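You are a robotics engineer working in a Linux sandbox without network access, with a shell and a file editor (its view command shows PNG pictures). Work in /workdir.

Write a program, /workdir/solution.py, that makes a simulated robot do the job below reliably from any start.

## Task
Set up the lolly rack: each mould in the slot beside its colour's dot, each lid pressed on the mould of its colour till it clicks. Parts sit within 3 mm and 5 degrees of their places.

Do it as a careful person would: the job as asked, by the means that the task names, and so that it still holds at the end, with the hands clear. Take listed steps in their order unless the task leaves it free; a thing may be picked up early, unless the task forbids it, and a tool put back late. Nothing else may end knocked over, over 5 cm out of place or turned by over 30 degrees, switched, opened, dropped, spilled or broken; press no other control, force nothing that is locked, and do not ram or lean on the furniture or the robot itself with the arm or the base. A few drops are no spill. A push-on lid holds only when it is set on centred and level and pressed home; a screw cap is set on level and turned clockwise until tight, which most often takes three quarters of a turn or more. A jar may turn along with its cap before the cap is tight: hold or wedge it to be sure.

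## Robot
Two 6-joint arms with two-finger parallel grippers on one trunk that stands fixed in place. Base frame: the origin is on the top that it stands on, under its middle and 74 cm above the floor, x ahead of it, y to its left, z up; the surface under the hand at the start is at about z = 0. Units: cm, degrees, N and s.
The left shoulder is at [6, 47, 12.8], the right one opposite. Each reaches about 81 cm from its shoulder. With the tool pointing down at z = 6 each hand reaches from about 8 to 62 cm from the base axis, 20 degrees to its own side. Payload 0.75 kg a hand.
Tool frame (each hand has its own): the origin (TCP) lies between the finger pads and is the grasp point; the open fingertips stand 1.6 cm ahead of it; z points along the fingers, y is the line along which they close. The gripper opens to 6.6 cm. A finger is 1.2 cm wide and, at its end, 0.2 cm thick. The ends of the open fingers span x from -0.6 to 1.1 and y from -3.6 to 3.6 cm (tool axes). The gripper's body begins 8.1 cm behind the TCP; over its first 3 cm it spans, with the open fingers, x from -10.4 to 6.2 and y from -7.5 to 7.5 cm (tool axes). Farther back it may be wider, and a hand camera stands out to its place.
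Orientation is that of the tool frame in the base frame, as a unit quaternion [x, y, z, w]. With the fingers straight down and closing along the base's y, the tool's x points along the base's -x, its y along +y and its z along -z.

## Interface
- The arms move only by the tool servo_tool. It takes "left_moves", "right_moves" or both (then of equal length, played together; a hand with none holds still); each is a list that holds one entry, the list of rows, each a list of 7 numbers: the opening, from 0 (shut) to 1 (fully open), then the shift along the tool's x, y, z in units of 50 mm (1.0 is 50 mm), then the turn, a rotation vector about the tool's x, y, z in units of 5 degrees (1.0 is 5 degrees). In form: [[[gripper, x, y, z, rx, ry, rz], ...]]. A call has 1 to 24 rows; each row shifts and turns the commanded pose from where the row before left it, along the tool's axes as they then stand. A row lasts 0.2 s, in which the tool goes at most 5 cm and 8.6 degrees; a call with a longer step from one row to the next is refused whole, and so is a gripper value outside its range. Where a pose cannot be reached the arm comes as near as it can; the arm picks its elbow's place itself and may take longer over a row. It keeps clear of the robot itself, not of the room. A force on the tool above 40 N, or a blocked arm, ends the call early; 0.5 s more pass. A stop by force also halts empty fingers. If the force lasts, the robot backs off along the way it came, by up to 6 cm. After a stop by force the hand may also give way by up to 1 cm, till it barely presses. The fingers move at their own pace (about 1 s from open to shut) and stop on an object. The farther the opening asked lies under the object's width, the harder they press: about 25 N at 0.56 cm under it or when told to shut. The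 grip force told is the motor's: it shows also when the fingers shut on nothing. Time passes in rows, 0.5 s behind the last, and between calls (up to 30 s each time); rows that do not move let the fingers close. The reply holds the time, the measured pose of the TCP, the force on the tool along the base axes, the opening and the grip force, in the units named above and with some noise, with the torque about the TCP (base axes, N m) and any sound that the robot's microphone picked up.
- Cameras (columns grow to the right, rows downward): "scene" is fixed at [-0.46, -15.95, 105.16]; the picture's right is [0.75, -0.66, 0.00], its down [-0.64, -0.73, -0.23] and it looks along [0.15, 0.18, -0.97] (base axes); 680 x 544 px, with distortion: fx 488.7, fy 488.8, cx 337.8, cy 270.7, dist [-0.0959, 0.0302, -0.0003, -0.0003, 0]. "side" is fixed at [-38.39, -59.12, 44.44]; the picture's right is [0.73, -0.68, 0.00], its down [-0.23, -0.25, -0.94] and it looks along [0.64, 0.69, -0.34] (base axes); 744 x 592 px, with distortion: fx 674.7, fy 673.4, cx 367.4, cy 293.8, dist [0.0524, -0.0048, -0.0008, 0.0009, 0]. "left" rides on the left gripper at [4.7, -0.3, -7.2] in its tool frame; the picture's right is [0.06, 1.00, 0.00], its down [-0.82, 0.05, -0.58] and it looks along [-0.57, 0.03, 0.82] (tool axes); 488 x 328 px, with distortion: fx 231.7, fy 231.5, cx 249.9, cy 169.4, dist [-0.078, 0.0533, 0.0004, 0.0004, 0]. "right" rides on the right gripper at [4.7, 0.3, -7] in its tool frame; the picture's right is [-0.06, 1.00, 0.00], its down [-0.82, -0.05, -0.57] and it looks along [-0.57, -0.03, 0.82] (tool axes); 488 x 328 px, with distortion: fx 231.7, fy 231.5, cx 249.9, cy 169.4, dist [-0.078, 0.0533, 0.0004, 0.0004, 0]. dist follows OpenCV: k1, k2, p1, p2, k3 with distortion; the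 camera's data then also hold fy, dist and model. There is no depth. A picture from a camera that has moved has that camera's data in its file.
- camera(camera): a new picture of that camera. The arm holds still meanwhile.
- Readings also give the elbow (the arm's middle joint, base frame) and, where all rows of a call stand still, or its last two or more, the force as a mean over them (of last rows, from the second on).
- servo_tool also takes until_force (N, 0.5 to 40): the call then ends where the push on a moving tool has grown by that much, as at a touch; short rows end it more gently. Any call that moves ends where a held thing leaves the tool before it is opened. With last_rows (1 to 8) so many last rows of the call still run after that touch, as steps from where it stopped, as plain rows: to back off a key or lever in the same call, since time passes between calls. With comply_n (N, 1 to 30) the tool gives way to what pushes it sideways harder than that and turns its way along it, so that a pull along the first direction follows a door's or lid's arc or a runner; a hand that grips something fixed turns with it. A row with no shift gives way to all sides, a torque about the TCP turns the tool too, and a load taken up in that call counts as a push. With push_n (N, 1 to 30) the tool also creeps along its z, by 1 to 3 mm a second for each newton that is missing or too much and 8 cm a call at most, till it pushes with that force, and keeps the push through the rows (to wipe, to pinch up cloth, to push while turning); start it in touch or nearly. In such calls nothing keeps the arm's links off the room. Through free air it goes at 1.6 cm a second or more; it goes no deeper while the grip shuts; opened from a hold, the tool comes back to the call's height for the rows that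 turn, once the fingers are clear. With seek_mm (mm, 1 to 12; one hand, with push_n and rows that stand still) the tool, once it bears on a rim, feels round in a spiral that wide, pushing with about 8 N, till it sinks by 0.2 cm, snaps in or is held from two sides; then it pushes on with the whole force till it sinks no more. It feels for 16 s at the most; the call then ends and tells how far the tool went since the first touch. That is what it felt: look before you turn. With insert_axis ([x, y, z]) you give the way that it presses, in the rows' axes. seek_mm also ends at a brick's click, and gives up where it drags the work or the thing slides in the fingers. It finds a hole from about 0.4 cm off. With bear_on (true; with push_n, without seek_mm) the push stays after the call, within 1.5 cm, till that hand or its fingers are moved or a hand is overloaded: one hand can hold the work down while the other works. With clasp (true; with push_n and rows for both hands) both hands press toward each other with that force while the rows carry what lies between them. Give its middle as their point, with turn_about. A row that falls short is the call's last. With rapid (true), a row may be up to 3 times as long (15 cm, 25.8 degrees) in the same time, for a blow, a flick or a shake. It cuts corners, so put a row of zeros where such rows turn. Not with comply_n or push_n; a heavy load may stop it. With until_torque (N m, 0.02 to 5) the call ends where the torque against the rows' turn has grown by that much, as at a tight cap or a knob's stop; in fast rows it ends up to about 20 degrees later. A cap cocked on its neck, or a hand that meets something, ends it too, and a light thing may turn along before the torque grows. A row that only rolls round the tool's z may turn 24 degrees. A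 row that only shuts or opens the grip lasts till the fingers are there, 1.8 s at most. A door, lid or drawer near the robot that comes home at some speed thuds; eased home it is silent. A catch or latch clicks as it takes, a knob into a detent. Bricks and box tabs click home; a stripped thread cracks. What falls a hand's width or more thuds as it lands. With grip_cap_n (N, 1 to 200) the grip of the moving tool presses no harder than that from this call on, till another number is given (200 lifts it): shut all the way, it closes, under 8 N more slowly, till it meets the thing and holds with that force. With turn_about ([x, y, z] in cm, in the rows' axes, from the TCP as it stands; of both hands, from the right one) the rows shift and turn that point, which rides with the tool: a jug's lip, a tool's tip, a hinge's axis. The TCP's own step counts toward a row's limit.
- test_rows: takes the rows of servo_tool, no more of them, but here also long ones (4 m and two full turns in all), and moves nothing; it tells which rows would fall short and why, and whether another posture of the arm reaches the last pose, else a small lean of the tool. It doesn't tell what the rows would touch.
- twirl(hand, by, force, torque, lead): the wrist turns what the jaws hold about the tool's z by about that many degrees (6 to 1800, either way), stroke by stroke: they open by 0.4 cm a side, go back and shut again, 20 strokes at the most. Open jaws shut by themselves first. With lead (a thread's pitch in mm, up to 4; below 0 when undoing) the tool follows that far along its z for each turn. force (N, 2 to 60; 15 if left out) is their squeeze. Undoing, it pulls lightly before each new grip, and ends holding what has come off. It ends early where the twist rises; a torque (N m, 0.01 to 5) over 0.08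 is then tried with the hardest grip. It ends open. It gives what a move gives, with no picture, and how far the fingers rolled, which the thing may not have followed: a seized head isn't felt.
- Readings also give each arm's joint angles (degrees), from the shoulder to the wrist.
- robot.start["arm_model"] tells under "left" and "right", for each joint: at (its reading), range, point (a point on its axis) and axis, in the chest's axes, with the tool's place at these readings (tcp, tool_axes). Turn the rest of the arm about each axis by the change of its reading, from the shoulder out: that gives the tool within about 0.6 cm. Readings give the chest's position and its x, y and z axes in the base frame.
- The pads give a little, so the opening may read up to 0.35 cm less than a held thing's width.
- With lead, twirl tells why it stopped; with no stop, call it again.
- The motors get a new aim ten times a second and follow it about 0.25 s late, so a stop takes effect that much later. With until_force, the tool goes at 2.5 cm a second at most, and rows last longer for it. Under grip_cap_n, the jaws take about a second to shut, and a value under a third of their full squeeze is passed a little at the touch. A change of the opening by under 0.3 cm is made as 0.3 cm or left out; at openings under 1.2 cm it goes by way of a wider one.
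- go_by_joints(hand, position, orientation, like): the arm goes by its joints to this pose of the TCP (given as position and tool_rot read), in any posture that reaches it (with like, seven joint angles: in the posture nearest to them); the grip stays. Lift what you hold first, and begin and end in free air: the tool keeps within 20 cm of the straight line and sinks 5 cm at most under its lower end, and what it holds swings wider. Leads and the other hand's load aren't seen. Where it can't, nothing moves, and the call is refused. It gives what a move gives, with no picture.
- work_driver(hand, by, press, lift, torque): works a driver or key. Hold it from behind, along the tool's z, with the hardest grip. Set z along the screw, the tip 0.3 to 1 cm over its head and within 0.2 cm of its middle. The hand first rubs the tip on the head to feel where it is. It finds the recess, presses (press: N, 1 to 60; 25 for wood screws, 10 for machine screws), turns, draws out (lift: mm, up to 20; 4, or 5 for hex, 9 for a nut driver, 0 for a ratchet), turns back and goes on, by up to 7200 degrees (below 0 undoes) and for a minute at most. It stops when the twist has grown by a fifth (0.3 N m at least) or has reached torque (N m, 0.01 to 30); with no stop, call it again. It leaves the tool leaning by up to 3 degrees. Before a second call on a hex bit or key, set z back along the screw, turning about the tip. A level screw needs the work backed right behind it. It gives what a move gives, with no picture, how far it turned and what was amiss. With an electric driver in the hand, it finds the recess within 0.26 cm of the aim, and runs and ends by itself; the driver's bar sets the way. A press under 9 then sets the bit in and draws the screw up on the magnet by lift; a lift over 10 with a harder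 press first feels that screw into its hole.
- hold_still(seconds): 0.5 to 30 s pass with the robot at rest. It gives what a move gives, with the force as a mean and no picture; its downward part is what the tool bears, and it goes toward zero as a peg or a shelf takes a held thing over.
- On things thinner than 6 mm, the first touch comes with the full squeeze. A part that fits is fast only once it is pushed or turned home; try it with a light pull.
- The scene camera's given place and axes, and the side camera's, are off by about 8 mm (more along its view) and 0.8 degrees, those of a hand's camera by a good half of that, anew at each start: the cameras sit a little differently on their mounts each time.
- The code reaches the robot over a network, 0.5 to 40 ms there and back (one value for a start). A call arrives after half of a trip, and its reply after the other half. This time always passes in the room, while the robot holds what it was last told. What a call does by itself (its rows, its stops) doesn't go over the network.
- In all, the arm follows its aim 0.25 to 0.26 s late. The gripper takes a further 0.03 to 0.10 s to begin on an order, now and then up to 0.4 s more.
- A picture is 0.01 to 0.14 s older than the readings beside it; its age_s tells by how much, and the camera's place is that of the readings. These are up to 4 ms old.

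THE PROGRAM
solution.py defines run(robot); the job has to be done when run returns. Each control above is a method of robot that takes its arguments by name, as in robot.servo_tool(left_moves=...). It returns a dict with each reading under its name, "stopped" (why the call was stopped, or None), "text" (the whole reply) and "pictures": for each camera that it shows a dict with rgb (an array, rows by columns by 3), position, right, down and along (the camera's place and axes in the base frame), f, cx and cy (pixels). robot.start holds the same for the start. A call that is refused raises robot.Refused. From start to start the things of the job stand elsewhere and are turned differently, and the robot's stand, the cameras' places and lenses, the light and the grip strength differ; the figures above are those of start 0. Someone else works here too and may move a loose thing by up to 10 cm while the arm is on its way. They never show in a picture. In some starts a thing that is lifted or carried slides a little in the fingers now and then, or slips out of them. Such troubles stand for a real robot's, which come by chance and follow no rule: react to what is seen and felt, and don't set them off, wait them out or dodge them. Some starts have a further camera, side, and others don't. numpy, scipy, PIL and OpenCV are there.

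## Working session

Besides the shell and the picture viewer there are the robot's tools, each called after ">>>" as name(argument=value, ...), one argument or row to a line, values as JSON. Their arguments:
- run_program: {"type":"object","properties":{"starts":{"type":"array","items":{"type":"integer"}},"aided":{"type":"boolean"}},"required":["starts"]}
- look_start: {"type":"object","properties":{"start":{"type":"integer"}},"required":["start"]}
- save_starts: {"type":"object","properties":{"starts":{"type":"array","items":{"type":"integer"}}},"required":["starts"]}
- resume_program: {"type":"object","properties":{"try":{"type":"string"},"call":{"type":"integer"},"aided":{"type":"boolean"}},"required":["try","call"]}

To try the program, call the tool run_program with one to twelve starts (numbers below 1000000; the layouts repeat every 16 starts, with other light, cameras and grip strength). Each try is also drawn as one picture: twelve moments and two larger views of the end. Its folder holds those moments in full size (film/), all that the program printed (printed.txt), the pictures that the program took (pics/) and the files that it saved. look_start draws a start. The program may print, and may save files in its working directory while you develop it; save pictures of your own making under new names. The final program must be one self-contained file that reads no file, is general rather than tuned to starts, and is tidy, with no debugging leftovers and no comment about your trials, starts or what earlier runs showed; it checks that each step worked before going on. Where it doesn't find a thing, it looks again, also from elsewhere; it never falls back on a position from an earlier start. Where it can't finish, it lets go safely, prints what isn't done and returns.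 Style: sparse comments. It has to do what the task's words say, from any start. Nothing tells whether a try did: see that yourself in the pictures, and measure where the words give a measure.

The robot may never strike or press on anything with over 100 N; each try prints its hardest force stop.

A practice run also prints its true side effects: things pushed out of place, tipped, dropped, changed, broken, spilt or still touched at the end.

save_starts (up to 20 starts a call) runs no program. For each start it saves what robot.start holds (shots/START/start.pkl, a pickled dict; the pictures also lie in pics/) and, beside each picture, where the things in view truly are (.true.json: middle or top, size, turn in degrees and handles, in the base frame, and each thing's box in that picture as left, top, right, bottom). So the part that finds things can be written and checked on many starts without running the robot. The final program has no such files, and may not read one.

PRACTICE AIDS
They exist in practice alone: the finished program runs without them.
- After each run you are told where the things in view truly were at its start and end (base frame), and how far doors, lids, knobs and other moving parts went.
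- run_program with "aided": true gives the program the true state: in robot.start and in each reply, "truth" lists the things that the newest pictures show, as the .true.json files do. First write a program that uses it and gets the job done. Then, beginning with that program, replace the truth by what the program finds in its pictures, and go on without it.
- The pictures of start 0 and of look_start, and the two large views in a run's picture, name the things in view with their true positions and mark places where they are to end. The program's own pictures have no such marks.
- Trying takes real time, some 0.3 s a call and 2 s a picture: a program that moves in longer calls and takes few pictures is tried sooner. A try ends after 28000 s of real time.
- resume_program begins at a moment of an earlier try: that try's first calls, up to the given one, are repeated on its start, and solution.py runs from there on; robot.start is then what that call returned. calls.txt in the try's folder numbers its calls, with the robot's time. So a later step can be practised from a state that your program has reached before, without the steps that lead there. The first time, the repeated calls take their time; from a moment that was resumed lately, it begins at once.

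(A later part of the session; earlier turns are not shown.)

>>> run_program(
  starts=[200,201,202,203,204,205,206,207,208,209,210,211],
  aided=false,
)

```text
start 200: the program ran to its end; ended at 747 s after 478 calls; force stops 0; side effects: none; picture: runs/021_start200/film.png
truly, at the start (base frame, cm): lolly rack middle [24.1, -10.9, 4.1], turned 175.0 degrees; red mould middle [35.4, 28.2, 4.4], turned -172.0 degrees; yellow mould middle [26.5, 9.2, 4.4], turned 37.0 degrees; green mould middle [15.3, 9.2, 4.4], turned 180.0 degrees; blue mould middle [36.9, 17.0, 4.4], turned -89.0 degrees; red lid middle [38.9, -28.8, 1.8], turned 26.0 degrees; yellow lid middle [26.6, -46.5, 6.6], turned -168.0 degrees; green lid middle [55.2, -42.9, 1.8], turned -25.0 degrees; blue lid middle [33.2, -39.3, 6.7], turned 52.0 degrees; lid holder middle [39.5, -43.6, 3.4], turned -86.0 degrees
truly, at the end (base frame, cm): lolly rack middle [24.0, -10.9, 4.1], turned 175.0 degrees; red mould middle [28.8, -8.2, 5.0], turned -5.0 degrees; yellow mould middle [19.9, -7.4, 5.0], turned -5.0 degrees; green mould middle [28.2, -14.2, 5.0], turned 175.0 degrees; blue mould middle [19.3, -13.4, 5.0], turned -5.0 degrees; red lid middle [28.8, -8.2, 8.9], turned -5.0 degrees; yellow lid middle [19.9, -7.4, 8.9], turned 174.0 degrees; green lid middle [28.2, -14.2, 8.9], turned -5.0 degrees; blue lid middle [19.3, -13.4, 8.9], turned -5.0 degrees; lid holder middle [39.5, -43.6, 3.4], turned -86.0 degrees
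The blue mould is in place.
The green mould is in place.
The yellow mould is in place.
The red mould is in place.
Setback with the blue lid: the hand does not line up with it.
The blue lid is in place.
The green lid is in place.
The yellow lid is in place.
The red lid is in place.
The rack is set up.

start 201: the program ran to its end; ended at 743 s after 494 calls; force stops 0; side effects: none; picture: runs/021_start201/film.png
truly, at the start (base frame, cm): lolly rack middle [25.6, 17.6, 4.1], turned -15.0 degrees; red mould middle [52.4, 37.6, 4.4], turned 139.0 degrees; yellow mould middle [26.8, 33.7, 4.4], turned 30.0 degrees; green mould middle [16.1, 31.2, 4.4], turned 140.0 degrees; blue mould middle [32.1, 54.2, 4.4], turned -108.0 degrees; red lid middle [23.9, -8.0, 1.8], turned 26.0 degrees; yellow lid middle [25.1, -35.8, 1.8], turned -90.0 degrees; green lid middle [38.9, -25.0, 6.7], turned -139.0 degrees; blue lid middle [19.0, -20.5, 1.8], turned -89.0 degrees; lid holder middle [26.6, -26.3, 3.4], turned -62.0 degrees; leaflet middle [58.4, 4.1, 13.3], turned -100.0 degrees
truly, at the end (base frame, cm): lolly rack middle [25.6, 17.6, 4.1], turned -15.0 degrees; red mould middle [20.5, 15.9, 5.0], turned 165.0 degrees; yellow mould middle [29.1, 13.6, 5.0], turned -15.0 degrees; green mould middle [22.0, 21.6, 5.0], turned 165.0 degrees; blue mould middle [30.8, 19.3, 5.0], turned 165.0 degrees; red lid middle [20.5, 15.9, 8.9], turned -15.0 degrees; yellow lid middle [29.1, 13.6, 8.9], turned -14.0 degrees; green lid middle [22.0, 21.6, 8.9], turned 165.0 degrees; blue lid middle [30.8, 19.3, 8.9], turned 163.0 degrees; lid holder middle [26.6, -26.3, 3.4], turned -62.0 degrees
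The blue mould is in place.
The green mould is in place.
The yellow mould is in place.
The red mould is in place.
The blue lid is in place.
The green lid is in place.
The yellow lid is in place.
The red lid is in place.
The rack is set up.

start 202: the program ran to its end; ended at 685 s after 458 calls; force stops 0; side effects: none; picture: runs/021_start202/film.png
truly, at the start (base frame, cm): lolly rack middle [25.4, 2.6, 4.1], turned -30.0 degrees; red mould middle [27.8, 31.8, 4.4], turned -58.0 degrees; yellow mould middle [37.0, 21.7, 4.4], turned -89.0 degrees; green mould middle [28.8, 19.8, 4.4], turned -178.0 degrees; blue mould middle [19.5, 31.2, 4.4], turned -164.0 degrees; red lid middle [39.4, -23.6, 6.6], turned -76.0 degrees; yellow lid middle [16.7, -30.4, 1.8], turned -149.0 degrees; green lid middle [39.5, -36.6, 1.8], turned 51.0 degrees; blue lid middle [32.1, -22.1, 6.7], turned -142.0 degrees; lid holder middle [30.9, -26.7, 3.4], turned -104.0 degrees; leaflet middle [55.2, 15.8, 13.3], turned -96.0 degrees
truly, at the end (base frame, cm): lolly rack middle [25.3, 2.5, 4.1], turned -30.0 degrees; red mould middle [19.9, 2.1, 5.0], turned -30.0 degrees; yellow mould middle [27.7, -2.3, 5.0], turned -30.0 degrees; green mould middle [22.9, 7.3, 5.0], turned 150.0 degrees; blue mould middle [30.7, 2.7, 5.0], turned 150.0 degrees; red lid middle [19.9, 2.1, 8.9], turned -31.0 degrees; yellow lid middle [27.7, -2.3, 8.9], turned 150.0 degrees; green lid middle [22.9, 7.3, 8.9], turned 150.0 degrees; blue lid middle [30.7, 2.7, 8.9], turned 150.0 degrees; lid holder middle [30.9, -26.8, 3.4], turned -105.0 degrees
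The blue mould is in place.
The green mould is in place.
The yellow mould is in place.
The red mould is in place.
The blue lid is in place.
The green lid is in place.
The yellow lid is in place.
The red lid is in place.
The rack is set up.

start 203: the program ran to its end; ended at 912 s after 616 calls; force stops 1, the hardest at 47 N; side effects: none; picture: runs/021_start203/film.png
truly, at the start (base frame, cm): lolly rack middle [28.1, 1.9, 4.1], turned -16.0 degrees; red mould middle [41.2, 45.5, 4.4], turned -52.0 degrees; yellow mould middle [48.2, 24.6, 4.4], turned 63.0 degrees; green mould middle [31.1, 19.6, 4.4], turned -173.0 degrees; blue mould middle [23.7, 31.6, 4.4], turned 95.0 degrees; red lid middle [33.5, -19.4, 1.8], turned 138.0 degrees; yellow lid middle [24.7, -17.0, 1.8], turned -85.0 degrees; green lid middle [49.0, -27.5, 1.8], turned 163.0 degrees; blue lid middle [31.3, -32.9, 6.8], turned -90.0 degrees; lid holder middle [34.3, -32.8, 3.4], turned -90.0 degrees; leaflet middle [60.9, -1.7, 13.3], turned -90.0 degrees
truly, at the end (base frame, cm): lolly rack middle [28.1, 1.8, 4.1], turned -16.0 degrees; red mould middle [22.9, 0.2, 5.0], turned -15.0 degrees; yellow mould middle [31.7, -2.2, 5.0], turned 164.0 degrees; green mould middle [24.5, 5.9, 5.0], turned 164.0 degrees; blue mould middle [33.2, 3.5, 5.0], turned 164.0 degrees; red lid middle [22.9, 0.2, 8.9], turned 164.0 degrees; yellow lid middle [31.7, -2.2, 8.9], turned -16.0 degrees; green lid middle [24.5, 5.9, 8.9], turned 164.0 degrees; blue lid middle [33.2, 3.5, 8.9], turned -15.0 degrees; lid holder middle [34.1, -32.8, 3.4], turned -90.0 degrees
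The blue mould is in place.
The green mould is in place.
The yellow mould is in place.
The red mould is in place.
Setback with the blue lid: the right arm was stopped: stopped in row 2 (right hand): the force on the tool passed its limit at 47 N (the readings are from after the stop); the commanded pose is now the measured one.
The blue lid is in place.
Setback with the green lid: it does not go home.
The green lid is in place.
The yellow lid is in place.
The red lid is in place.
The rack is set up.

start 204: the program ran to its end; ended at 793 s after 504 calls; force stops 0; side effects: none; picture: runs/021_start204/film.png
truly, at the start (base frame, cm): lolly rack middle [26.9, -11.0, 4.1], turned 128.0 degrees; red mould middle [50.4, 21.5, 4.4], turned -174.0 degrees; yellow mould middle [22.0, 8.3, 4.4], turned -92.0 degrees; green mould middle [29.6, 22.0, 4.4], turned -53.0 degrees; blue mould middle [19.7, 35.5, 4.4], turned 108.0 degrees; red lid middle [38.6, -33.1, 6.5], turned 80.0 degrees; yellow lid middle [17.0, -31.3, 1.8], turned 176.0 degrees; green lid middle [48.6, -40.8, 1.8], turned 136.0 degrees; blue lid middle [30.7, -46.3, 1.8], turned 78.0 degrees; lid holder middle [33.9, -38.4, 3.4], turned -92.0 degrees; leaflet middle [59.1, -3.6, 13.3], turned -92.0 degrees
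truly, at the end (base frame, cm): lolly rack middle [26.9, -10.9, 4.1], turned 128.0 degrees; red mould middle [31.9, -12.6, 5.0], turned -52.0 degrees; yellow mould middle [26.4, -5.5, 5.0], turned -52.0 degrees; green mould middle [27.2, -16.4, 5.0], turned 128.0 degrees; blue mould middle [21.7, -9.3, 5.0], turned -52.0 degrees; red lid middle [31.9, -12.6, 8.9], turned 128.0 degrees; yellow lid middle [26.4, -5.5, 8.9], turned 128.0 degrees; green lid middle [27.2, -16.4, 8.9], turned 128.0 degrees; blue lid middle [21.7, -9.3, 8.9], turned 129.0 degrees; lid holder middle [33.9, -38.5, 3.4], turned -92.0 degrees
The blue mould is in place.
The green mould is in place.
The yellow mould is in place.
The red mould is in place.
The blue lid is in place.
The green lid is in place.
The yellow lid is in place.
The red lid is in place.
The rack is set up.

start 205: the program ran to its end; ended at 681 s after 443 calls; force stops 0; side effects: none; picture: runs/021_start205/film.png
truly, at the start (base frame, cm): lolly rack middle [18.4, -1.1, 4.1], turned 74.0 degrees; red mould middle [36.7, 39.7, 4.4], turned -38.0 degrees; yellow mould middle [23.6, 25.7, 4.4], turned 145.0 degrees; green mould middle [15.6, 16.8, 4.4], turned 158.0 degrees; blue mould middle [25.2, 34.4, 4.4], turned -109.0 degrees; red lid middle [34.8, -36.3, 1.8], turned -109.0 degrees; yellow lid middle [11.9, -27.7, 1.8], turned -179.0 degrees; green lid middle [45.6, -23.2, 1.8], turned -171.0 degrees; blue lid middle [25.9, -35.3, 1.8], turned 52.0 degrees; lid holder middle [32.3, -27.9, 3.4], turned -104.0 degrees; leaflet middle [51.3, 6.1, 13.3], turned -90.0 degrees
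truly, at the end (base frame, cm): lolly rack middle [18.4, -1.1, 4.1], turned 74.0 degrees; red mould middle [20.0, -6.3, 5.0], turned -106.0 degrees; yellow mould middle [22.5, 2.4, 5.0], turned 74.0 degrees; green mould middle [14.3, -4.7, 5.0], turned 74.0 degrees; blue mould middle [16.7, 4.1, 5.0], turned -106.0 degrees; red lid middle [20.0, -6.3, 8.9], turned 74.0 degrees; yellow lid middle [22.5, 2.4, 8.9], turned 75.0 degrees; green lid middle [14.3, -4.7, 8.9], turned -106.0 degrees; blue lid middle [16.7, 4.1, 8.9], turned -107.0 degrees; lid holder middle [32.3, -27.9, 3.4], turned -104.0 degrees
The blue mould is in place.
The green mould is in place.
The yellow mould is in place.
The red mould is in place.
The blue lid is in place.
The green lid is in place.
The yellow lid is in place.
The red lid is in place.
The rack is set up.

start 206: the program ran to its end; ended at 776 s after 506 calls; force stops 0; side effects: none; picture: runs/021_start206/film.png
truly, at the start (base frame, cm): lolly rack middle [24.7, -15.4, 4.1], turned -178.0 degrees; red mould middle [43.2, 23.7, 4.4], turned 91.0 degrees; yellow mould middle [42.4, 6.5, 4.4], turned -157.0 degrees; green mould middle [15.4, 18.9, 4.4], turned 7.0 degrees; blue mould middle [17.1, 34.7, 4.4], turned -155.0 degrees; red lid middle [37.1, -37.0, 1.8], turned 45.0 degrees; yellow lid middle [19.3, -29.5, 1.8], turned -133.0 degrees; green lid middle [46.9, -37.8, 1.8], turned 88.0 degrees; blue lid middle [29.3, -48.7, 6.7], turned 151.0 degrees; lid holder middle [34.7, -45.1, 3.4], turned -99.0 degrees; leaflet middle [59.7, -2.4, 13.3], turned -83.0 degrees
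truly, at the end (base frame, cm): lolly rack middle [24.7, -15.2, 4.1], turned -177.0 degrees; red mould middle [28.9, -11.9, 5.0], turned 3.0 degrees; yellow mould middle [20.0, -12.4, 5.0], turned -177.0 degrees; green mould middle [29.3, -18.0, 5.0], turned 2.0 degrees; blue mould middle [20.4, -18.4, 5.0], turned -177.0 degrees; red lid middle [28.9, -11.9, 8.9], turned 2.0 degrees; yellow lid middle [20.0, -12.4, 8.9], turned 2.0 degrees; green lid middle [29.3, -18.0, 8.9], turned -177.0 degrees; blue lid middle [20.4, -18.4, 8.9], turned -177.0 degrees; lid holder middle [34.7, -45.1, 3.4], turned -99.0 degrees
The blue mould is in place.
The green mould is in place.
The yellow mould is in place.
The red mould is in place.
The blue lid is in place.
The green lid is in place.
The yellow lid is in place.
The red lid is in place.
The rack is set up.

start 207: the program ran to its end; ended at 805 s after 521 calls; force stops 0; side effects: none; picture: runs/021_start207/film.png
truly, at the start (base frame, cm): lolly rack middle [25.9, -7.5, 4.1], turned -50.0 degrees; red mould middle [35.5, 29.3, 4.4], turned -78.0 degrees; yellow mould middle [34.7, 8.5, 4.4], turned 170.0 degrees; green mould middle [13.7, 12.4, 4.4], turned -119.0 degrees; blue mould middle [14.4, 32.1, 4.4], turned 69.0 degrees; red lid middle [37.1, -33.5, 1.8], turned 86.0 degrees; yellow lid middle [19.9, -34.6, 1.8], turned -176.0 degrees; green lid middle [47.4, -36.9, 1.8], turned 162.0 degrees; blue lid middle [29.5, -43.0, 6.8], turned -102.0 degrees; leaflet middle [54.0, -2.8, 13.3], turned -97.0 degrees; lid holder middle [32.5, -43.6, 3.4], turned -102.0 degrees
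truly, at the end (base frame, cm): lolly rack middle [25.9, -7.5, 4.1], turned -50.0 degrees; red mould middle [20.6, -5.9, 5.0], turned 130.0 degrees; yellow mould middle [26.5, -12.9, 5.0], turned -50.0 degrees; green mould middle [25.3, -2.0, 5.0], turned -50.0 degrees; blue mould middle [31.0, -9.1, 5.0], turned -50.0 degrees; red lid middle [20.6, -5.9, 8.9], turned 130.0 degrees; yellow lid middle [26.5, -12.9, 8.9], turned -50.0 degrees; green lid middle [25.3, -2.0, 8.9], turned 130.0 degrees; blue lid middle [31.0, -9.1, 8.9], turned -51.0 degrees; lid holder middle [32.6, -43.6, 3.4], turned -102.0 degrees
The blue mould is in place.
The green mould is in place.
The yellow mould is in place.
Setback with the red mould: the left arm was stopped: stopped in row 7 (left hand): the held thing left the tool; the commanded pose is now the measured one.
The red mould is in place.
The blue lid is in place.
The green lid is in place.
The yellow lid is in place.
The red lid is in place.
The rack is set up.

start 208: the program ran to its end; ended at 617 s after 404 calls; force stops 0; side effects: none; picture: runs/021_start208/film.png
truly, at the start (base frame, cm): lolly rack middle [30.2, 3.4, 4.1], turned 112.0 degrees; red mould middle [35.2, 36.5, 4.4], turned 84.0 degrees; yellow mould middle [35.4, 25.1, 4.4], turned 31.0 degrees; green mould middle [25.0, 25.8, 4.4], turned -119.0 degrees; blue mould middle [20.7, 36.1, 4.4], turned 38.0 degrees; red lid middle [37.4, -32.8, 6.8], turned -81.0 degrees; yellow lid middle [19.3, -28.9, 1.8], turned -50.0 degrees; green lid middle [41.5, -20.7, 1.8], turned 96.0 degrees; blue lid middle [30.6, -22.6, 1.8], turned -57.0 degrees; leaflet middle [61.1, -0.1, 13.3], turned -94.0 degrees; lid holder middle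 [34.4, -33.3, 3.4], turned -81.0 degrees
truly, at the end (base frame, cm): lolly rack middle [30.1, 3.5, 4.1], turned 111.0 degrees; red mould middle [34.5, 0.5, 5.0], turned 111.0 degrees; yellow mould middle [31.4, 8.8, 5.0], turned -69.0 degrees; green mould middle [29.0, -1.7, 5.0], turned -68.0 degrees; blue mould middle [25.7, 6.7, 5.0], turned -68.0 degrees; red lid middle [34.5, 0.5, 8.9], turned -69.0 degrees; yellow lid middle [31.4, 8.8, 8.9], turned 112.0 degrees; green lid middle [29.0, -1.7, 8.9], turned 113.0 degrees; blue lid middle [25.7, 6.7, 8.9], turned 112.0 degrees; lid holder middle [34.4, -33.3, 3.4], turned -81.0 degrees
The blue mould is in place.
The green mould is in place.
The yellow mould is in place.
The red mould is in place.
The blue lid is in place.
The green lid is in place.
The yellow lid is in place.
The red lid is in place.
The rack is set up.

start 209: the program ran to its end; ended at 1186 s after 749 calls; force stops 0; side effects: none; picture: runs/021_start209/film.png
truly, at the start (base frame, cm): lolly rack middle [25.5, -3.8, 4.1], turned -13.0 degrees; red mould middle [20.8, 26.6, 4.4], turned -155.0 degrees; yellow mould middle [36.2, 24.5, 4.4], turned 92.0 degrees; green mould middle [16.4, 20.2, 4.4], turned 165.0 degrees; blue mould middle [20.1, 39.1, 4.4], turned 50.0 degrees; red lid middle [42.4, -31.0, 6.8], turned -81.0 degrees; yellow lid middle [24.1, -37.7, 1.8], turned 149.0 degrees; green lid middle [48.7, -37.8, 1.8], turned -92.0 degrees; blue lid middle [35.0, -24.6, 1.8], turned 72.0 degrees; leaflet middle [52.1, 7.0, 13.3], turned -84.0 degrees; lid holder middle [39.5, -31.5, 3.4], turned -81.0 degrees
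truly, at the end (base frame, cm): lolly rack middle [25.4, -3.7, 4.1], turned -13.0 degrees; red mould middle [20.4, -5.6, 5.0], turned -13.0 degrees; yellow mould middle [29.1, -7.6, 5.0], turned -13.0 degrees; green mould middle [21.8, 0.1, 5.0], turned 167.0 degrees; blue mould middle [30.4, -1.9, 5.0], turned 167.0 degrees; red lid middle [20.4, -5.6, 8.9], turned 166.0 degrees; yellow lid middle [29.1, -7.6, 8.9], turned -14.0 degrees; green lid middle [21.8, 0.1, 8.9], turned 167.0 degrees; blue lid middle [30.4, -1.9, 8.9], turned 168.0 degrees; lid holder middle [39.3, -31.6, 3.4], turned -81.0 degrees
The blue mould is in place.
The green mould is in place.
Setback with the yellow mould: it does not go home.
Setback with the yellow mould: it does not go home.
The yellow mould is in place.
The red mould is in place.
The blue lid is in place.
The green lid is in place.
The yellow lid is in place.
The red lid is in place.
The rack is set up.

start 210: the program ran to its end; ended at 824 s after 542 calls; force stops 0; side effects: none; picture: runs/021_start210/film.png
truly, at the start (base frame, cm): lolly rack middle [30.3, 4.5, 4.1], turned 33.0 degrees; red mould middle [32.4, 43.0, 4.4], turned -154.0 degrees; yellow mould middle [39.1, 25.1, 4.4], turned -94.0 degrees; green mould middle [8.6, 8.5, 4.4], turned 0.0 degrees; blue mould middle [29.1, 22.9, 4.4], turned 54.0 degrees; red lid middle [35.4, -42.6, 1.8], turned -112.0 degrees; yellow lid middle [26.7, -16.3, 1.8], turned 28.0 degrees; green lid middle [47.0, -30.6, 1.8], turned 34.0 degrees; blue lid middle [22.8, -48.3, 1.8], turned -17.0 degrees; leaflet middle [57.0, -4.4, 13.3], turned -92.0 degrees; lid holder middle [29.3, -34.7, 3.4], turned -92.0 degrees
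truly, at the end (base frame, cm): lolly rack middle [30.3, 4.6, 4.1], turned 32.0 degrees; red mould middle [28.2, -0.2, 5.0], turned 32.0 degrees; yellow mould middle [35.7, 4.5, 5.0], turned -148.0 degrees; green mould middle [24.9, 4.8, 5.0], turned -148.0 degrees; blue mould middle [32.6, 9.5, 5.0], turned -148.0 degrees; red lid middle [28.2, -0.2, 8.9], turned -148.0 degrees; yellow lid middle [35.7, 4.5, 8.9], turned 32.0 degrees; green lid middle [24.9, 4.8, 8.9], turned 33.0 degrees; blue lid middle [32.6, 9.5, 8.9], turned -147.0 degrees; lid holder middle [29.3, -34.7, 3.4], turned -92.0 degrees
The blue mould is in place.
The green mould is in place.
The yellow mould is in place.
The red mould is in place.
The blue lid is in place.
The green lid is in place.
The yellow lid is in place.
The red lid is in place.
The rack is set up.

start 211: the program ran to its end; ended at 657 s after 433 calls; force stops 0; side effects: none; picture: runs/021_start211/film.png
truly, at the start (base frame, cm): lolly rack middle [24.0, 5.9, 4.1], turned -103.0 degrees; red mould middle [28.3, 36.0, 4.4], turned -100.0 degrees; yellow mould middle [31.1, 24.1, 4.4], turned -26.0 degrees; green mould middle [22.5, 25.4, 4.4], turned -98.0 degrees; blue mould middle [20.2, 34.2, 4.4], turned 100.0 degrees; red lid middle [15.8, -26.1, 6.8], turned -89.0 degrees; yellow lid middle [18.9, -11.9, 1.8], turned 107.0 degrees; green lid middle [29.7, -20.4, 1.8], turned -108.0 degrees; blue lid middle [9.8, -26.2, 6.8], turned -89.0 degrees; leaflet middle [50.3, 9.1, 13.3], turned -81.0 degrees; lid holder middle [12.8, -26.1, 3.4], turned -89.0 degrees
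truly, at the end (base frame, cm): lolly rack middle [24.0, 6.0, 4.1], turned -103.0 degrees; red mould middle [22.1, 11.0, 5.0], turned -104.0 degrees; yellow mould middle [20.0, 2.4, 5.0], turned -103.0 degrees; green mould middle [27.9, 9.7, 5.0], turned -103.0 degrees; blue mould middle [25.9, 0.9, 5.0], turned 77.0 degrees; red lid middle [22.1, 11.0, 8.9], turned -103.0 degrees; yellow lid middle [20.0, 2.4, 8.9], turned 78.0 degrees; green lid middle [27.9, 9.7, 8.9], turned 77.0 degrees; blue lid middle [25.9, 0.9, 8.9], turned -104.0 degrees; lid holder middle [12.9, -26.1, 3.4], turned -89.0 degrees
The blue mould is in place.
The green mould is in place.
The yellow mould is in place.
The red mould is in place.
The blue lid is in place.
The green lid is in place.
The yellow lid is in place.
The red lid is in place.
The rack is set up.
```

```bash
cd /workdir; ls runs/021_start209; cat runs/021_start209/printed.txt; head -c 1500 runs/021_start209/calls.txt; ls runs/021_start209/film; ls dev
```

```text
calls.txt
film
film.png
pics
printed.txt
solution.py
The blue mould is in place.
The green mould is in place.
Setback with the yellow mould: it does not go home.
Setback with the yellow mould: it does not go home.
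The yellow mould is in place.
The red mould is in place.
The blue lid is in place.
The green lid is in place.
The yellow lid is in place.
The red lid is in place.
The rack is set up.
1 0.8 s go_by_joints
2 1.6 s go_by_joints
3 5.8 s servo_tool
4 10.6 s servo_tool
5 11.3 s go_by_joints
6 12.0 s go_by_joints
7 12.1 s camera
8 22.7 s servo_tool
9 22.7 s camera
10 27.0 s servo_tool
11 27.0 s camera
12 31.9 s servo_tool
13 31.9 s camera
14 37.5 s servo_tool
15 39.5 s servo_tool
16 39.5 s camera
17 45.0 s servo_tool
18 45.9 s servo_tool
19 45.9 s camera
20 50.2 s servo_tool
21 50.2 s camera
22 54.7 s servo_tool
23 58.7 s servo_tool
24 58.8 s camera
25 61.9 s servo_tool
26 61.9 s camera
27 67.5 s servo_tool
28 68.6 s servo_tool
29 68.6 s camera
30 71.5 s servo_tool
31 71.5 s camera
32 77.2 s servo_tool
33 78.5 s servo_tool
34 78.5 s camera
35 81.2 s servo_tool
36 81.2 s camera
37 85.4 s servo_tool
38 85.5 s camera
39 98.0 s servo_tool
40 98.1 s camera
41 99.7 s servo_tool
42 101.3 s servo_tool
43 101.3 s camera
44 103.5 s servo_tool
45 103.5 s camera
46 105.3 s servo_tool
47 106.7 s servo_tool
48 106.7 s camera
49 107.7 s servo_tool
50 110.6 s servo_tool
51 110.7 s camera
52 116.3 s servo_tool
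53 120.0 s servo_tool
54 120.0 s camera
55 121.5 s servo_tool
56 122.8 s servo_tool
57 124.2 s servo_tool
58 125.5 s servo_tool
59 126.9 s servo_tool
60 128.2 s servo_tool
61 129.8 s servo_tool
62 129.8 s camera
63 131.2 s servo_tool
64 132.6 s servo_tool
65 133.9 s servo_tool
66 135.3 s servo_tool
67 136.6 s servo_tool
68 138.0 s servo_tool
69 139.3 s servo_tool
70 139.3 s camera
71 140.9 s servo_tool
72 142.2 s servo_tool
73 143.6 s servo_tool
74 143.6 s camera
75 145.1 00_0s.png
01_50s.png
02_111s.png
03_159s.png
04_233s.png
05_366s.png
06_537s.png
07_656s.png
08_775s.png
09_873s.png
10_1033s.png
11_1186s.png
__pycache__
a.png
b.png
build.py
col.py
dv.py
e1.py
e2.py
ed.py
ex.py
f1.py
f2.py
fi1.py
fr1.py
fs.py
gr1.py
harness.py
ho1.py
ih1.py
ih10.py
ih11.py
ih12.py
ih13.py
ih14.py
ih15.py
ih2.py
ih3.py
ih4.py
ih5.py
ih6.py
ih7.py
ih8.py
ih9.py
j1.py
j2.py
k1.py
lp.py
lq.py
lq2.py
mont.py
ms.py
ms2.py
pl1.py
pl2.py
pl3.py
pl4.py
pl5.py
pl6.py
pl7.py
pv.py
pv2.py
q.sh
r.sh
replay.py
rk1.py
rk2.py
rk3.py
rk4.py
scene0.png
scene1.png
scene2.png
scene3.png
se1.py
se2.py
se3.py
se4.py
se5.py
sh1.py
sh2.py
shaken.py
simple.py
stub_shaken.py
sv.py
tk.py
truth.py
w1.py
z1.py
```

View /workdir/runs/021_start209/film.png

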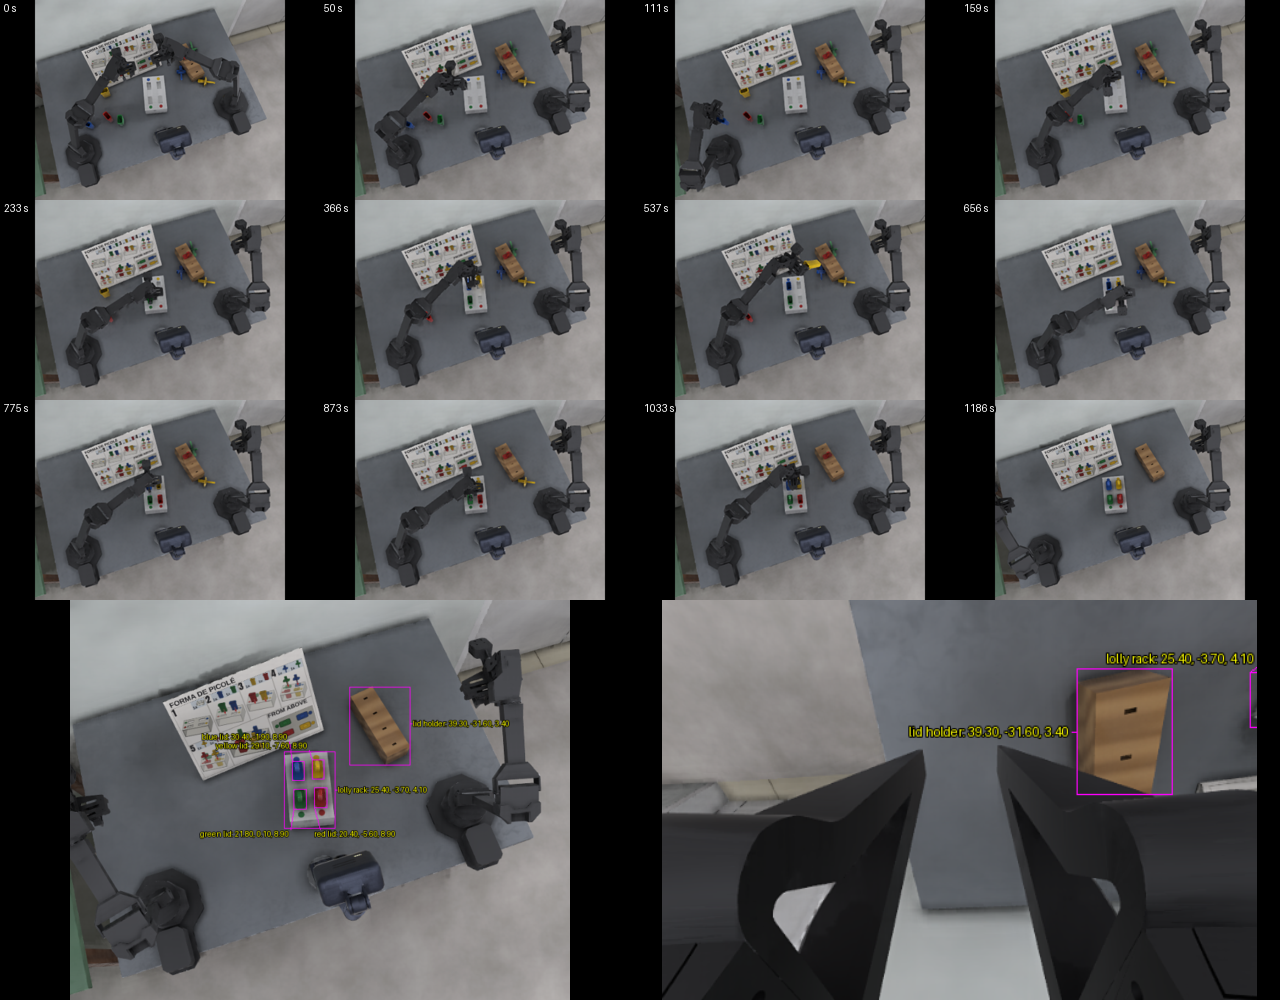

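```bash
cd /workdir; cp final.py dev/final_v021.py; printf "import sys; sys.path[:0]=['/workdir/src','/workdir/dev']\nfrom harness import run\n" > dev/stub_plain.py; cp dev/stub_plain.py solution.py; cat dev/q.sh dev/r.sh; cat src/arm.py
```

```text
#!/bin/bash
grep -E "FAKE|scan|Setback|MOVED|STOPPED|plan|in place|While|no way|heard|shut|END|Error|Traceback" /workdir/runs/$1_start$2/printed.txt | cut -c1-${3:-170} | uniq -f2
#!/bin/bash
awk -F'[][ ]' -v a=$3 -v b=$4 '{if($1==""){n=$2}} n>=a && n<=b' /workdir/runs/$1_start$2/printed.txt | cut -c1-${5:-200} | sed 's/  */ /g'
from calib import *


class Link:
    """Calls the robot and keeps its latest readings."""

    def __init__(self, robot):
        self.robot, self.skew = robot, {h: np.eye(4) for h in HANDS}
        self.note(robot.start)

    def note(self, reply):
        self.reply, self.tools = reply, {h: tool_pose(reply, h) @ self.skew[h] for h in HANDS}

    def agree(self, hand, tool):
        """Makes the readings of a tool's pose agree with the one that goes with a picture."""
        self.skew[hand] = inv(tool_pose(self.reply, hand)) @ tool
        self.note(self.reply)

    def call(self, name, **arguments):
        try:
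            reply = getattr(self.robot, name)(**arguments)
        except self.robot.Refused as refusal:
            raise Trouble("%s was refused: %s" % (name, refusal)) from None
        if name != "camera":
            self.note(reply)
        return reply


class Arm:
    """Moves one arm in terms of its true posture, making up for the sag and the friction of its joints."""

    GIVE = np.array([0.15, 0.17, 0.15, 0.45, 0.48, 0.5]) / 100  # degrees for each N cm on a joint
    SCATTER = np.array([0.05, 0.16, 0.12, 0.07, 0.07, 0.07])  # degrees by which a nudged joint misses

    def __init__(self, link, calibration, hand):
        self.link, self.calibration, self.hand = link, calibration, hand
        self.kin = calibration.arms[hand]
        self.command, self.synced = link.tools[hand], False
        self.opening = self.width
        self.part = self.grasp = self.grip = None
        self.heard, self.calibrated = "", False
        # For each joint, command less reading = lag . (direction, direction * load, load, 1).
        self.lag = np.array([(0.2, 0, 0, 0), (0.5, 0.55, -1.1, 0), (0.35, 0.15, -0.4, 0),
                             (0.25, 0, 0, 0), (0.33, 0, 0, 0), (0.35, 0, 0, 0)], float)
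        self.doubt = np.array([np.diag([0.15, s, 2 * s, 0.15]) ** 2 for s in (0.01, 0.2, 0.15, 0.2, 0.2, 0.01)])

    @property
    def reply(self):
        return self.link.reply

    @property
    def width(self):
        return self.reply[self.hand + "_grip_width"]

    @property
    def fingers(self):
        """The hand's boxes; pads that give make the opening read less than it is."""
        return gripper(max(self.width, self.grasp.width - 0.1) if self.part else self.width)

    @property
    def force(self):
        return np.array(self.reply.get(self.hand + "_mean force", self.reply[self.hand + "_ft_force"]))

    @property
    def clicked(self):
        return "snap" in self.heard or "click" in self.heard

    @property
    def T(self):
        return self.calibration.true(self.hand, self.link.tools[self.hand])

    @property
    def q(self):
        return self.kin.joints(self.T)

    def terms(self, q, direction):
        load = self.kin.load(q)
        return np.stack([direction, direction * np.abs(load), load, np.ones(6)], 1)

    def aim(self, q, direction=np.zeros(6), more=0.0):
        """The commanded pose that brings the arm to the true posture q, its joints turning in these directions."""
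        q = self.calibration.reading(self.hand, q)
        return self.kin.forward(q + (self.lag * self.terms(q, direction)).sum(1) + more)

    def learn(self, command, direction, moved):
        read = self.kin.joints(self.link.tools[self.hand])
        terms, seen = self.terms(read, direction), self.kin.joints(command) - read
        for j in np.flatnonzero(moved & (np.abs(seen) < 4)):
            gain = self.doubt[j] @ terms[j] / (terms[j] @ self.doubt[j] @ terms[j] + 0.2 ** 2)
            self.lag[j] += gain * (seen[j] - self.lag[j] @ terms[j])
            self.doubt[j] -= 0.9 * np.outer(gain, terms[j] @ self.doubt[j])

    def play(self, poses):
        """Sends commanded poses as rows."""
        steps = [self.command]
        for T in poses:
            far, turned = gap(steps[-1], T)
            steps += list(line(steps[-1], T, max(1, math.ceil(max(far / 4.8, turned / 8.3)))))
        for first in range(1, len(steps), 24):
            rows = []
            for T in steps[first:first + 24]:
                step = inv(self.command) @ T
                rows.append([min(1.0, max(0.0, self.opening / WIDEST)), *map(float, step[:3, 3] / 5),
                             *map(float, np.degrees(rotvec(step[:3, :3])) / 5)])
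                self.command = T
            self.link.call("servo_tool", **{self.hand + "_moves": [rows]})
            self.heard += "".join(row for row in self.reply["text"].splitlines() if row.startswith("heard"))
            if self.reply["stopped"]:
                self.command, self.synced = self.aim(self.q), False
                raise Trouble("the %s arm was stopped: %s" % (self.hand, self.reply["stopped"]))

    def sync(self):
        """An absolute move to where the hand is, after which the robot's own command is known again."""
        T = self.aim(self.q)
        try:
            self.link.call("go_by_joints", hand=self.hand, position=T[:3, 3].tolist(), like=self.reply[self.hand + "_joint angles"],
                           orientation=Rotation.from_matrix(T[:3, :3]).as_quat().tolist())
        except Trouble:
            return
        self.command, self.synced = T, not self.reply["stopped"]

    def follow(self, path, pace=3.5, halt=True):
        """Goes through true postures, straight in the joints between them, by at most pace cm a row."""
        points, directions, last = [], [], self.q
        for q in path:
            far, turned = gap(self.kin.forward(last), self.kin.forward(q))
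            count = max(1, math.ceil(max(far / pace, turned / (2 * pace), np.abs(q - last).max() / (2 * pace + 1))))
            rest = halt and q is not path[-1]
            points += [last + (q - last) * (i + 1) / count for i in range(count)] + [q] * rest
            directions += [np.clip((q - last) / count / 0.12, -1, 1)] * (count + rest)
            last = q
        commands = [self.aim(q, d) for q, d in zip(points, directions)]
        self.play(commands + [commands[-1], commands[-1], self.aim(last)])
        if self.synced and len(points) > 4:
            steady = np.abs(np.sum(directions[-4:], 0)) > 3.9
            self.learn(commands[-1], directions[-1], steady & (np.abs(points[-1] - points[-5]) > 1.5))

    def within_reach(self, T, point):
        """T, leaned about that point of the tool by no more than the joints' limits call for."""
        turns = [angle * turn(Z, heading)[0] for angle in np.radians(np.arange(0, 25, 1.5)) for heading in range(0, 360, 30)]
        axes = Rotation.from_rotvec(turns).as_matrix() @ T[:3, :3]
        poses = pose(axes, apply(T, point) - axes @ point)
        return next(iter(poses[self.kin.room(self.kin.joints(poses)) > 3]), T)

    def straight(self, T, pace=1.0, point=np.zeros(3)):
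        T = self.within_reach(T, point)
        far, turned = gap(self.T, T)
        path = self.kin.joints(line(self.T, T, max(1, math.ceil(max(far / pace, turned / (3 * pace))))))
        if self.kin.room(path).min() < -1 or np.abs(np.diff([self.q, *path], axis=0)).max() > 40:
            raise Trouble("the %s arm cannot go straight there" % self.hand)
        self.follow(list(path), 2 * pace, halt=False)

    def settle(self, T, within, point=np.zeros(3), along=Z):
        """Nudges as few joints as will do till that point of the tool is where T puts it.
        A miss along the given direction counts less."""
        T = self.within_reach(T, point)
        tip, weights, more = pose(p=point), np.eye(6) / math.radians(12 * within), np.zeros((3, 6))
        weights[:3, :3] = (np.eye(3) - 0.75 * np.outer(along, along)) / within
        for _ in range(7):
            q, now = self.q, self.T @ tip
            miss = weights @ offset(now, T @ tip)
            slopes = weights @ np.array([offset(now, self.kin.forward(q + 0.1 * e) @ tip) / 0.1 for e in np.eye(6)]).T
            risk = (norm(slopes.T) * self.SCATTER) ** 2 / 2
            steps = [np.linalg.lstsq(slopes * used, miss, rcond=None)[0] * used for used in itertools.product((0, 1), repeat=6)]
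            step = min(steps, key=lambda s: norm(slopes @ s - miss) ** 2 + risk @ (s != 0) + 0.3 * s @ s)
            if norm(miss) < 1 or not step.any():
                return
            way = np.sign(step).astype(int)
            pulse = self.aim(q + step, way, more[way, range(6)])
            self.play([pulse, pulse, pulse, self.aim(q + step)])
            more[way, range(6)] += np.clip(0.8 * (q + step - self.q), -0.4, 0.4) * np.abs(way)

    def lean(self, T, point, newtons):
        """Holds the tool at T while that point of it pushes down with about this force."""
        q = self.kin.joints(T)
        bent = self.GIVE * self.kin.levers(q, point, -newtons * Z)
        self.play([self.aim(q, more=bent)] * 4)

    def set_jaws(self, opening):
        if abs(opening - self.opening) > 0.15:
            self.opening = opening
            self.play([self.command])
        return self.width

    def hold(self, part, grip):
        """Notes that the part sits at this pose in the tool frame, and which grasp is nearest to that."""
        def unlike(grasp):
            far, turned = gap(grasp.T, inv(grip))
            return far + turned / 10
        self.part, self.grip, self.grasp, part.arm = part, grip, min(GRASPS[part.shape], key=unlike), self

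    def let_go(self):
        if self.part.arm is self:
            self.part.arm = None
        self.part = self.grasp = self.grip = None
```

>>> run_program(
  starts=[209,203,200],
  aided=true,
)

```text
start 209: the program ran to its end; ended at 729 s after 452 calls; force stops 0; side effects: none; picture: runs/022_start209/film.png
truly, at the start (base frame, cm): lolly rack middle [25.5, -3.8, 4.1], turned -13.0 degrees; red mould middle [20.8, 26.6, 4.4], turned -155.0 degrees; yellow mould middle [36.2, 24.5, 4.4], turned 92.0 degrees; green mould middle [16.4, 20.2, 4.4], turned 165.0 degrees; blue mould middle [20.1, 39.1, 4.4], turned 50.0 degrees; red lid middle [42.4, -31.0, 6.8], turned -81.0 degrees; yellow lid middle [24.1, -37.7, 1.8], turned 149.0 degrees; green lid middle [48.7, -37.8, 1.8], turned -92.0 degrees; blue lid middle [35.0, -24.6, 1.8], turned 72.0 degrees; leaflet middle [52.1, 7.0, 13.3], turned -84.0 degrees; lid holder middle [39.5, -31.5, 3.4], turned -81.0 degrees
truly, at the end (base frame, cm): lolly rack middle [25.5, -3.7, 4.1], turned -13.0 degrees; red mould middle [20.5, -5.7, 5.0], turned -13.0 degrees; yellow mould middle [29.1, -7.6, 5.0], turned -13.0 degrees; green mould middle [21.7, 0.2, 5.0], turned 167.0 degrees; blue mould middle [30.5, -1.8, 5.0], turned 167.0 degrees; red lid middle [20.5, -5.7, 8.9], turned 166.0 degrees; yellow lid middle [29.1, -7.6, 8.9], turned -13.0 degrees; green lid middle [21.7, 0.2, 8.9], turned 166.0 degrees; blue lid middle [30.5, -1.8, 8.9], turned 167.0 degrees; lid holder middle [39.4, -31.5, 3.4], turned -81.0 degrees
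7  0.08  0.11]
[452 729s] survey  
The rack is set up.
.........................................................................................................................................................................................................................................................................................................................................................................................................................................................................................................................................................................................................................................................................................................................................................................................................................................................................................................................................................................................................................................................................................................................................................................................................................................................................................................................................................................................................................................................................................................................................................................................................................................................................................................................................................................................................................................................................................................................................................................................................................................................................................................................................................................................................................................................................................................................................................................................................................................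.......................................................
[452 729s] END real 604s cpu 65s setbacks 0

start 203: the program ran to its end; ended at 740 s after 492 calls; force stops 1, the hardest at 48 N; side effects: none; picture: runs/022_start203/film.png
truly, at the start (base frame, cm): lolly rack middle [28.1, 1.9, 4.1], turned -16.0 degrees; red mould middle [41.2, 45.5, 4.4], turned -52.0 degrees; yellow mould middle [48.2, 24.6, 4.4], turned 63.0 degrees; green mould middle [31.1, 19.6, 4.4], turned -173.0 degrees; blue mould middle [23.7, 31.6, 4.4], turned 95.0 degrees; red lid middle [33.5, -19.4, 1.8], turned 138.0 degrees; yellow lid middle [24.7, -17.0, 1.8], turned -85.0 degrees; green lid middle [49.0, -27.5, 1.8], turned 163.0 degrees; blue lid middle [31.3, -32.9, 6.8], turned -90.0 degrees; lid holder middle [34.3, -32.8, 3.4], turned -90.0 degrees; leaflet middle [60.9, -1.7, 13.3], turned -90.0 degrees
truly, at the end (base frame, cm): lolly rack middle [28.1, 1.8, 4.1], turned -16.0 degrees; red mould middle [23.0, 0.1, 5.0], turned -16.0 degrees; yellow mould middle [31.7, -2.2, 5.0], turned 164.0 degrees; green mould middle [24.6, 5.9, 5.0], turned 164.0 degrees; blue mould middle [33.2, 3.6, 5.0], turned 164.0 degrees; red lid middle [23.0, 0.1, 8.9], turned 164.0 degrees; yellow lid middle [31.7, -2.2, 8.9], turned -16.0 degrees; green lid middle [24.6, 5.9, 8.9], turned 164.0 degrees; blue lid middle [33.2, 3.6, 8.9], turned -15.0 degrees; lid holder middle [34.2, -32.8, 3.4], turned -90.0 degrees
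2  0.01  0.03]
[492 740s] survey  
The rack is set up.
.........................................................................................................................................................................................................................................................................................................................................................................................................................................................................................................................................................................................................................................................................................................................................................................................................................................................................................................................................................................................................................................................................................................................................................................................................................................................................................................................................................................................................................................................................................................................................................................................................................................................................................................................................................................................................................................................................................................................................................................................................................................................................................................................................................................................................................................................................................................................................................................................................................................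.......................................................
[492 740s] END real 619s cpu 61s setbacks 1

start 200: the program ran to its end; ended at 684 s after 442 calls; force stops 0; side effects: none; picture: runs/022_start200/film.png
truly, at the start (base frame, cm): lolly rack middle [24.1, -10.9, 4.1], turned 175.0 degrees; red mould middle [35.4, 28.2, 4.4], turned -172.0 degrees; yellow mould middle [26.5, 9.2, 4.4], turned 37.0 degrees; green mould middle [15.3, 9.2, 4.4], turned 180.0 degrees; blue mould middle [36.9, 17.0, 4.4], turned -89.0 degrees; red lid middle [38.9, -28.8, 1.8], turned 26.0 degrees; yellow lid middle [26.6, -46.5, 6.6], turned -168.0 degrees; green lid middle [55.2, -42.9, 1.8], turned -25.0 degrees; blue lid middle [33.2, -39.3, 6.7], turned 52.0 degrees; lid holder middle [39.5, -43.6, 3.4], turned -86.0 degrees
truly, at the end (base frame, cm): lolly rack middle [24.1, -10.8, 4.1], turned 175.0 degrees; red mould middle [28.7, -8.1, 5.0], turned -5.0 degrees; yellow mould middle [19.9, -7.4, 5.0], turned -5.0 degrees; green mould middle [28.2, -14.1, 5.0], turned 175.0 degrees; blue mould middle [19.3, -13.3, 5.0], turned -5.0 degrees; red lid middle [28.7, -8.1, 8.9], turned -5.0 degrees; yellow lid middle [19.9, -7.4, 8.9], turned 174.0 degrees; green lid middle [28.2, -14.1, 8.9], turned -5.0 degrees; blue lid middle [19.3, -13.3, 8.9], turned -6.0 degrees; lid holder middle [39.6, -43.7, 3.4], turned -86.0 degrees
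1  0.07  0.13]
[442 684s] survey  
The rack is set up.
.........................................................................................................................................................................................................................................................................................................................................................................................................................................................................................................................................................................................................................................................................................................................................................................................................................................................................................................................................................................................................................................................................................................................................................................................................................................................................................................................................................................................................................................................................................................................................................................................................................................................................................................................................................................................................................................................................................................................................................................................................................................................................................................................................................................................................................................................................................................................................................................................................................................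.......................................................
[442 684s] END real 559s cpu 60s setbacks 0
```

```bash
cd /workdir; dev/q.sh 022 203 200
```

```text
[37 83s] plan blue mould pick L Hy0 > fit
[48 105s]    shut 2.66
[50 108s] plan blue mould fit
The blue mould is in place.
[73 141s] plan green mould pick L Hy0 > fit
[84 158s]    shut 2.66
[86 161s] plan green mould fit
The green mould is in place.
[108 191s] plan yellow mould pick L Hy14 > fit
[122 213s]    shut 2.66
[124 216s] plan yellow mould fit
The yellow mould is in place.
[155 262s] plan red mould pick L Hy0 > fit
[167 278s]    shut 2.66
[169 281s] plan red mould fit
The red mould is in place.
[199 324s] plan blue lid pick R Hx21 > fit
[212 344s]    shut 1.66
[214 346s] plan blue lid fit
[245 387s]    STOPPED stopped in row 2 (right hand): the force on the tool passed its limit at 48 N (the readings are from after the stop); the commanded pose is now the measured one
Setback with the blue lid: the right arm was stopped: stopped in row 2 (right hand): the force on the tool passed its limit at 48 N (the readings are from after the stop); the commanded pose is now th
[253 398s] plan blue lid fit
[276 433s]     heard: snap
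The blue lid is in place.
[284 444s] plan green lid pick R Hx105 > hand over L Ty120 > hand over R Hx14 > fit
[299 464s]    shut 1.66
[301 467s] plan green lid hand over L Ty120 > hand over R Hx14 > fit
[313 485s]    shut 0.22
[317 492s] plan green lid hand over R Hx14 > fit
[332 511s]    shut 1.89
[337 521s] plan green lid fit
[357 549s]     heard: snap
The green lid is in place.
[365 560s] plan yellow lid pick R Tx-105 > hand over L Hy-14 > fit
[384 583s]    shut 0.99
[386 586s] plan yellow lid hand over L Hy-14 > fit
[398 604s]    shut 1.09
[402 612s] plan yellow lid fit
[433 655s]     heard: snap
The yellow lid is in place.
[442 670s] plan red lid pick R Tx90 > hand over L Hy7 > fit
[453 684s]    shut 0.90
[455 687s] plan red lid hand over L Hy7 > fit
[466 702s]    shut 1.09
[470 709s] plan red lid fit
[484 729s]     heard: snap
The red lid is in place.
[492 740s] END real 619s cpu 61s setbacks 1
```

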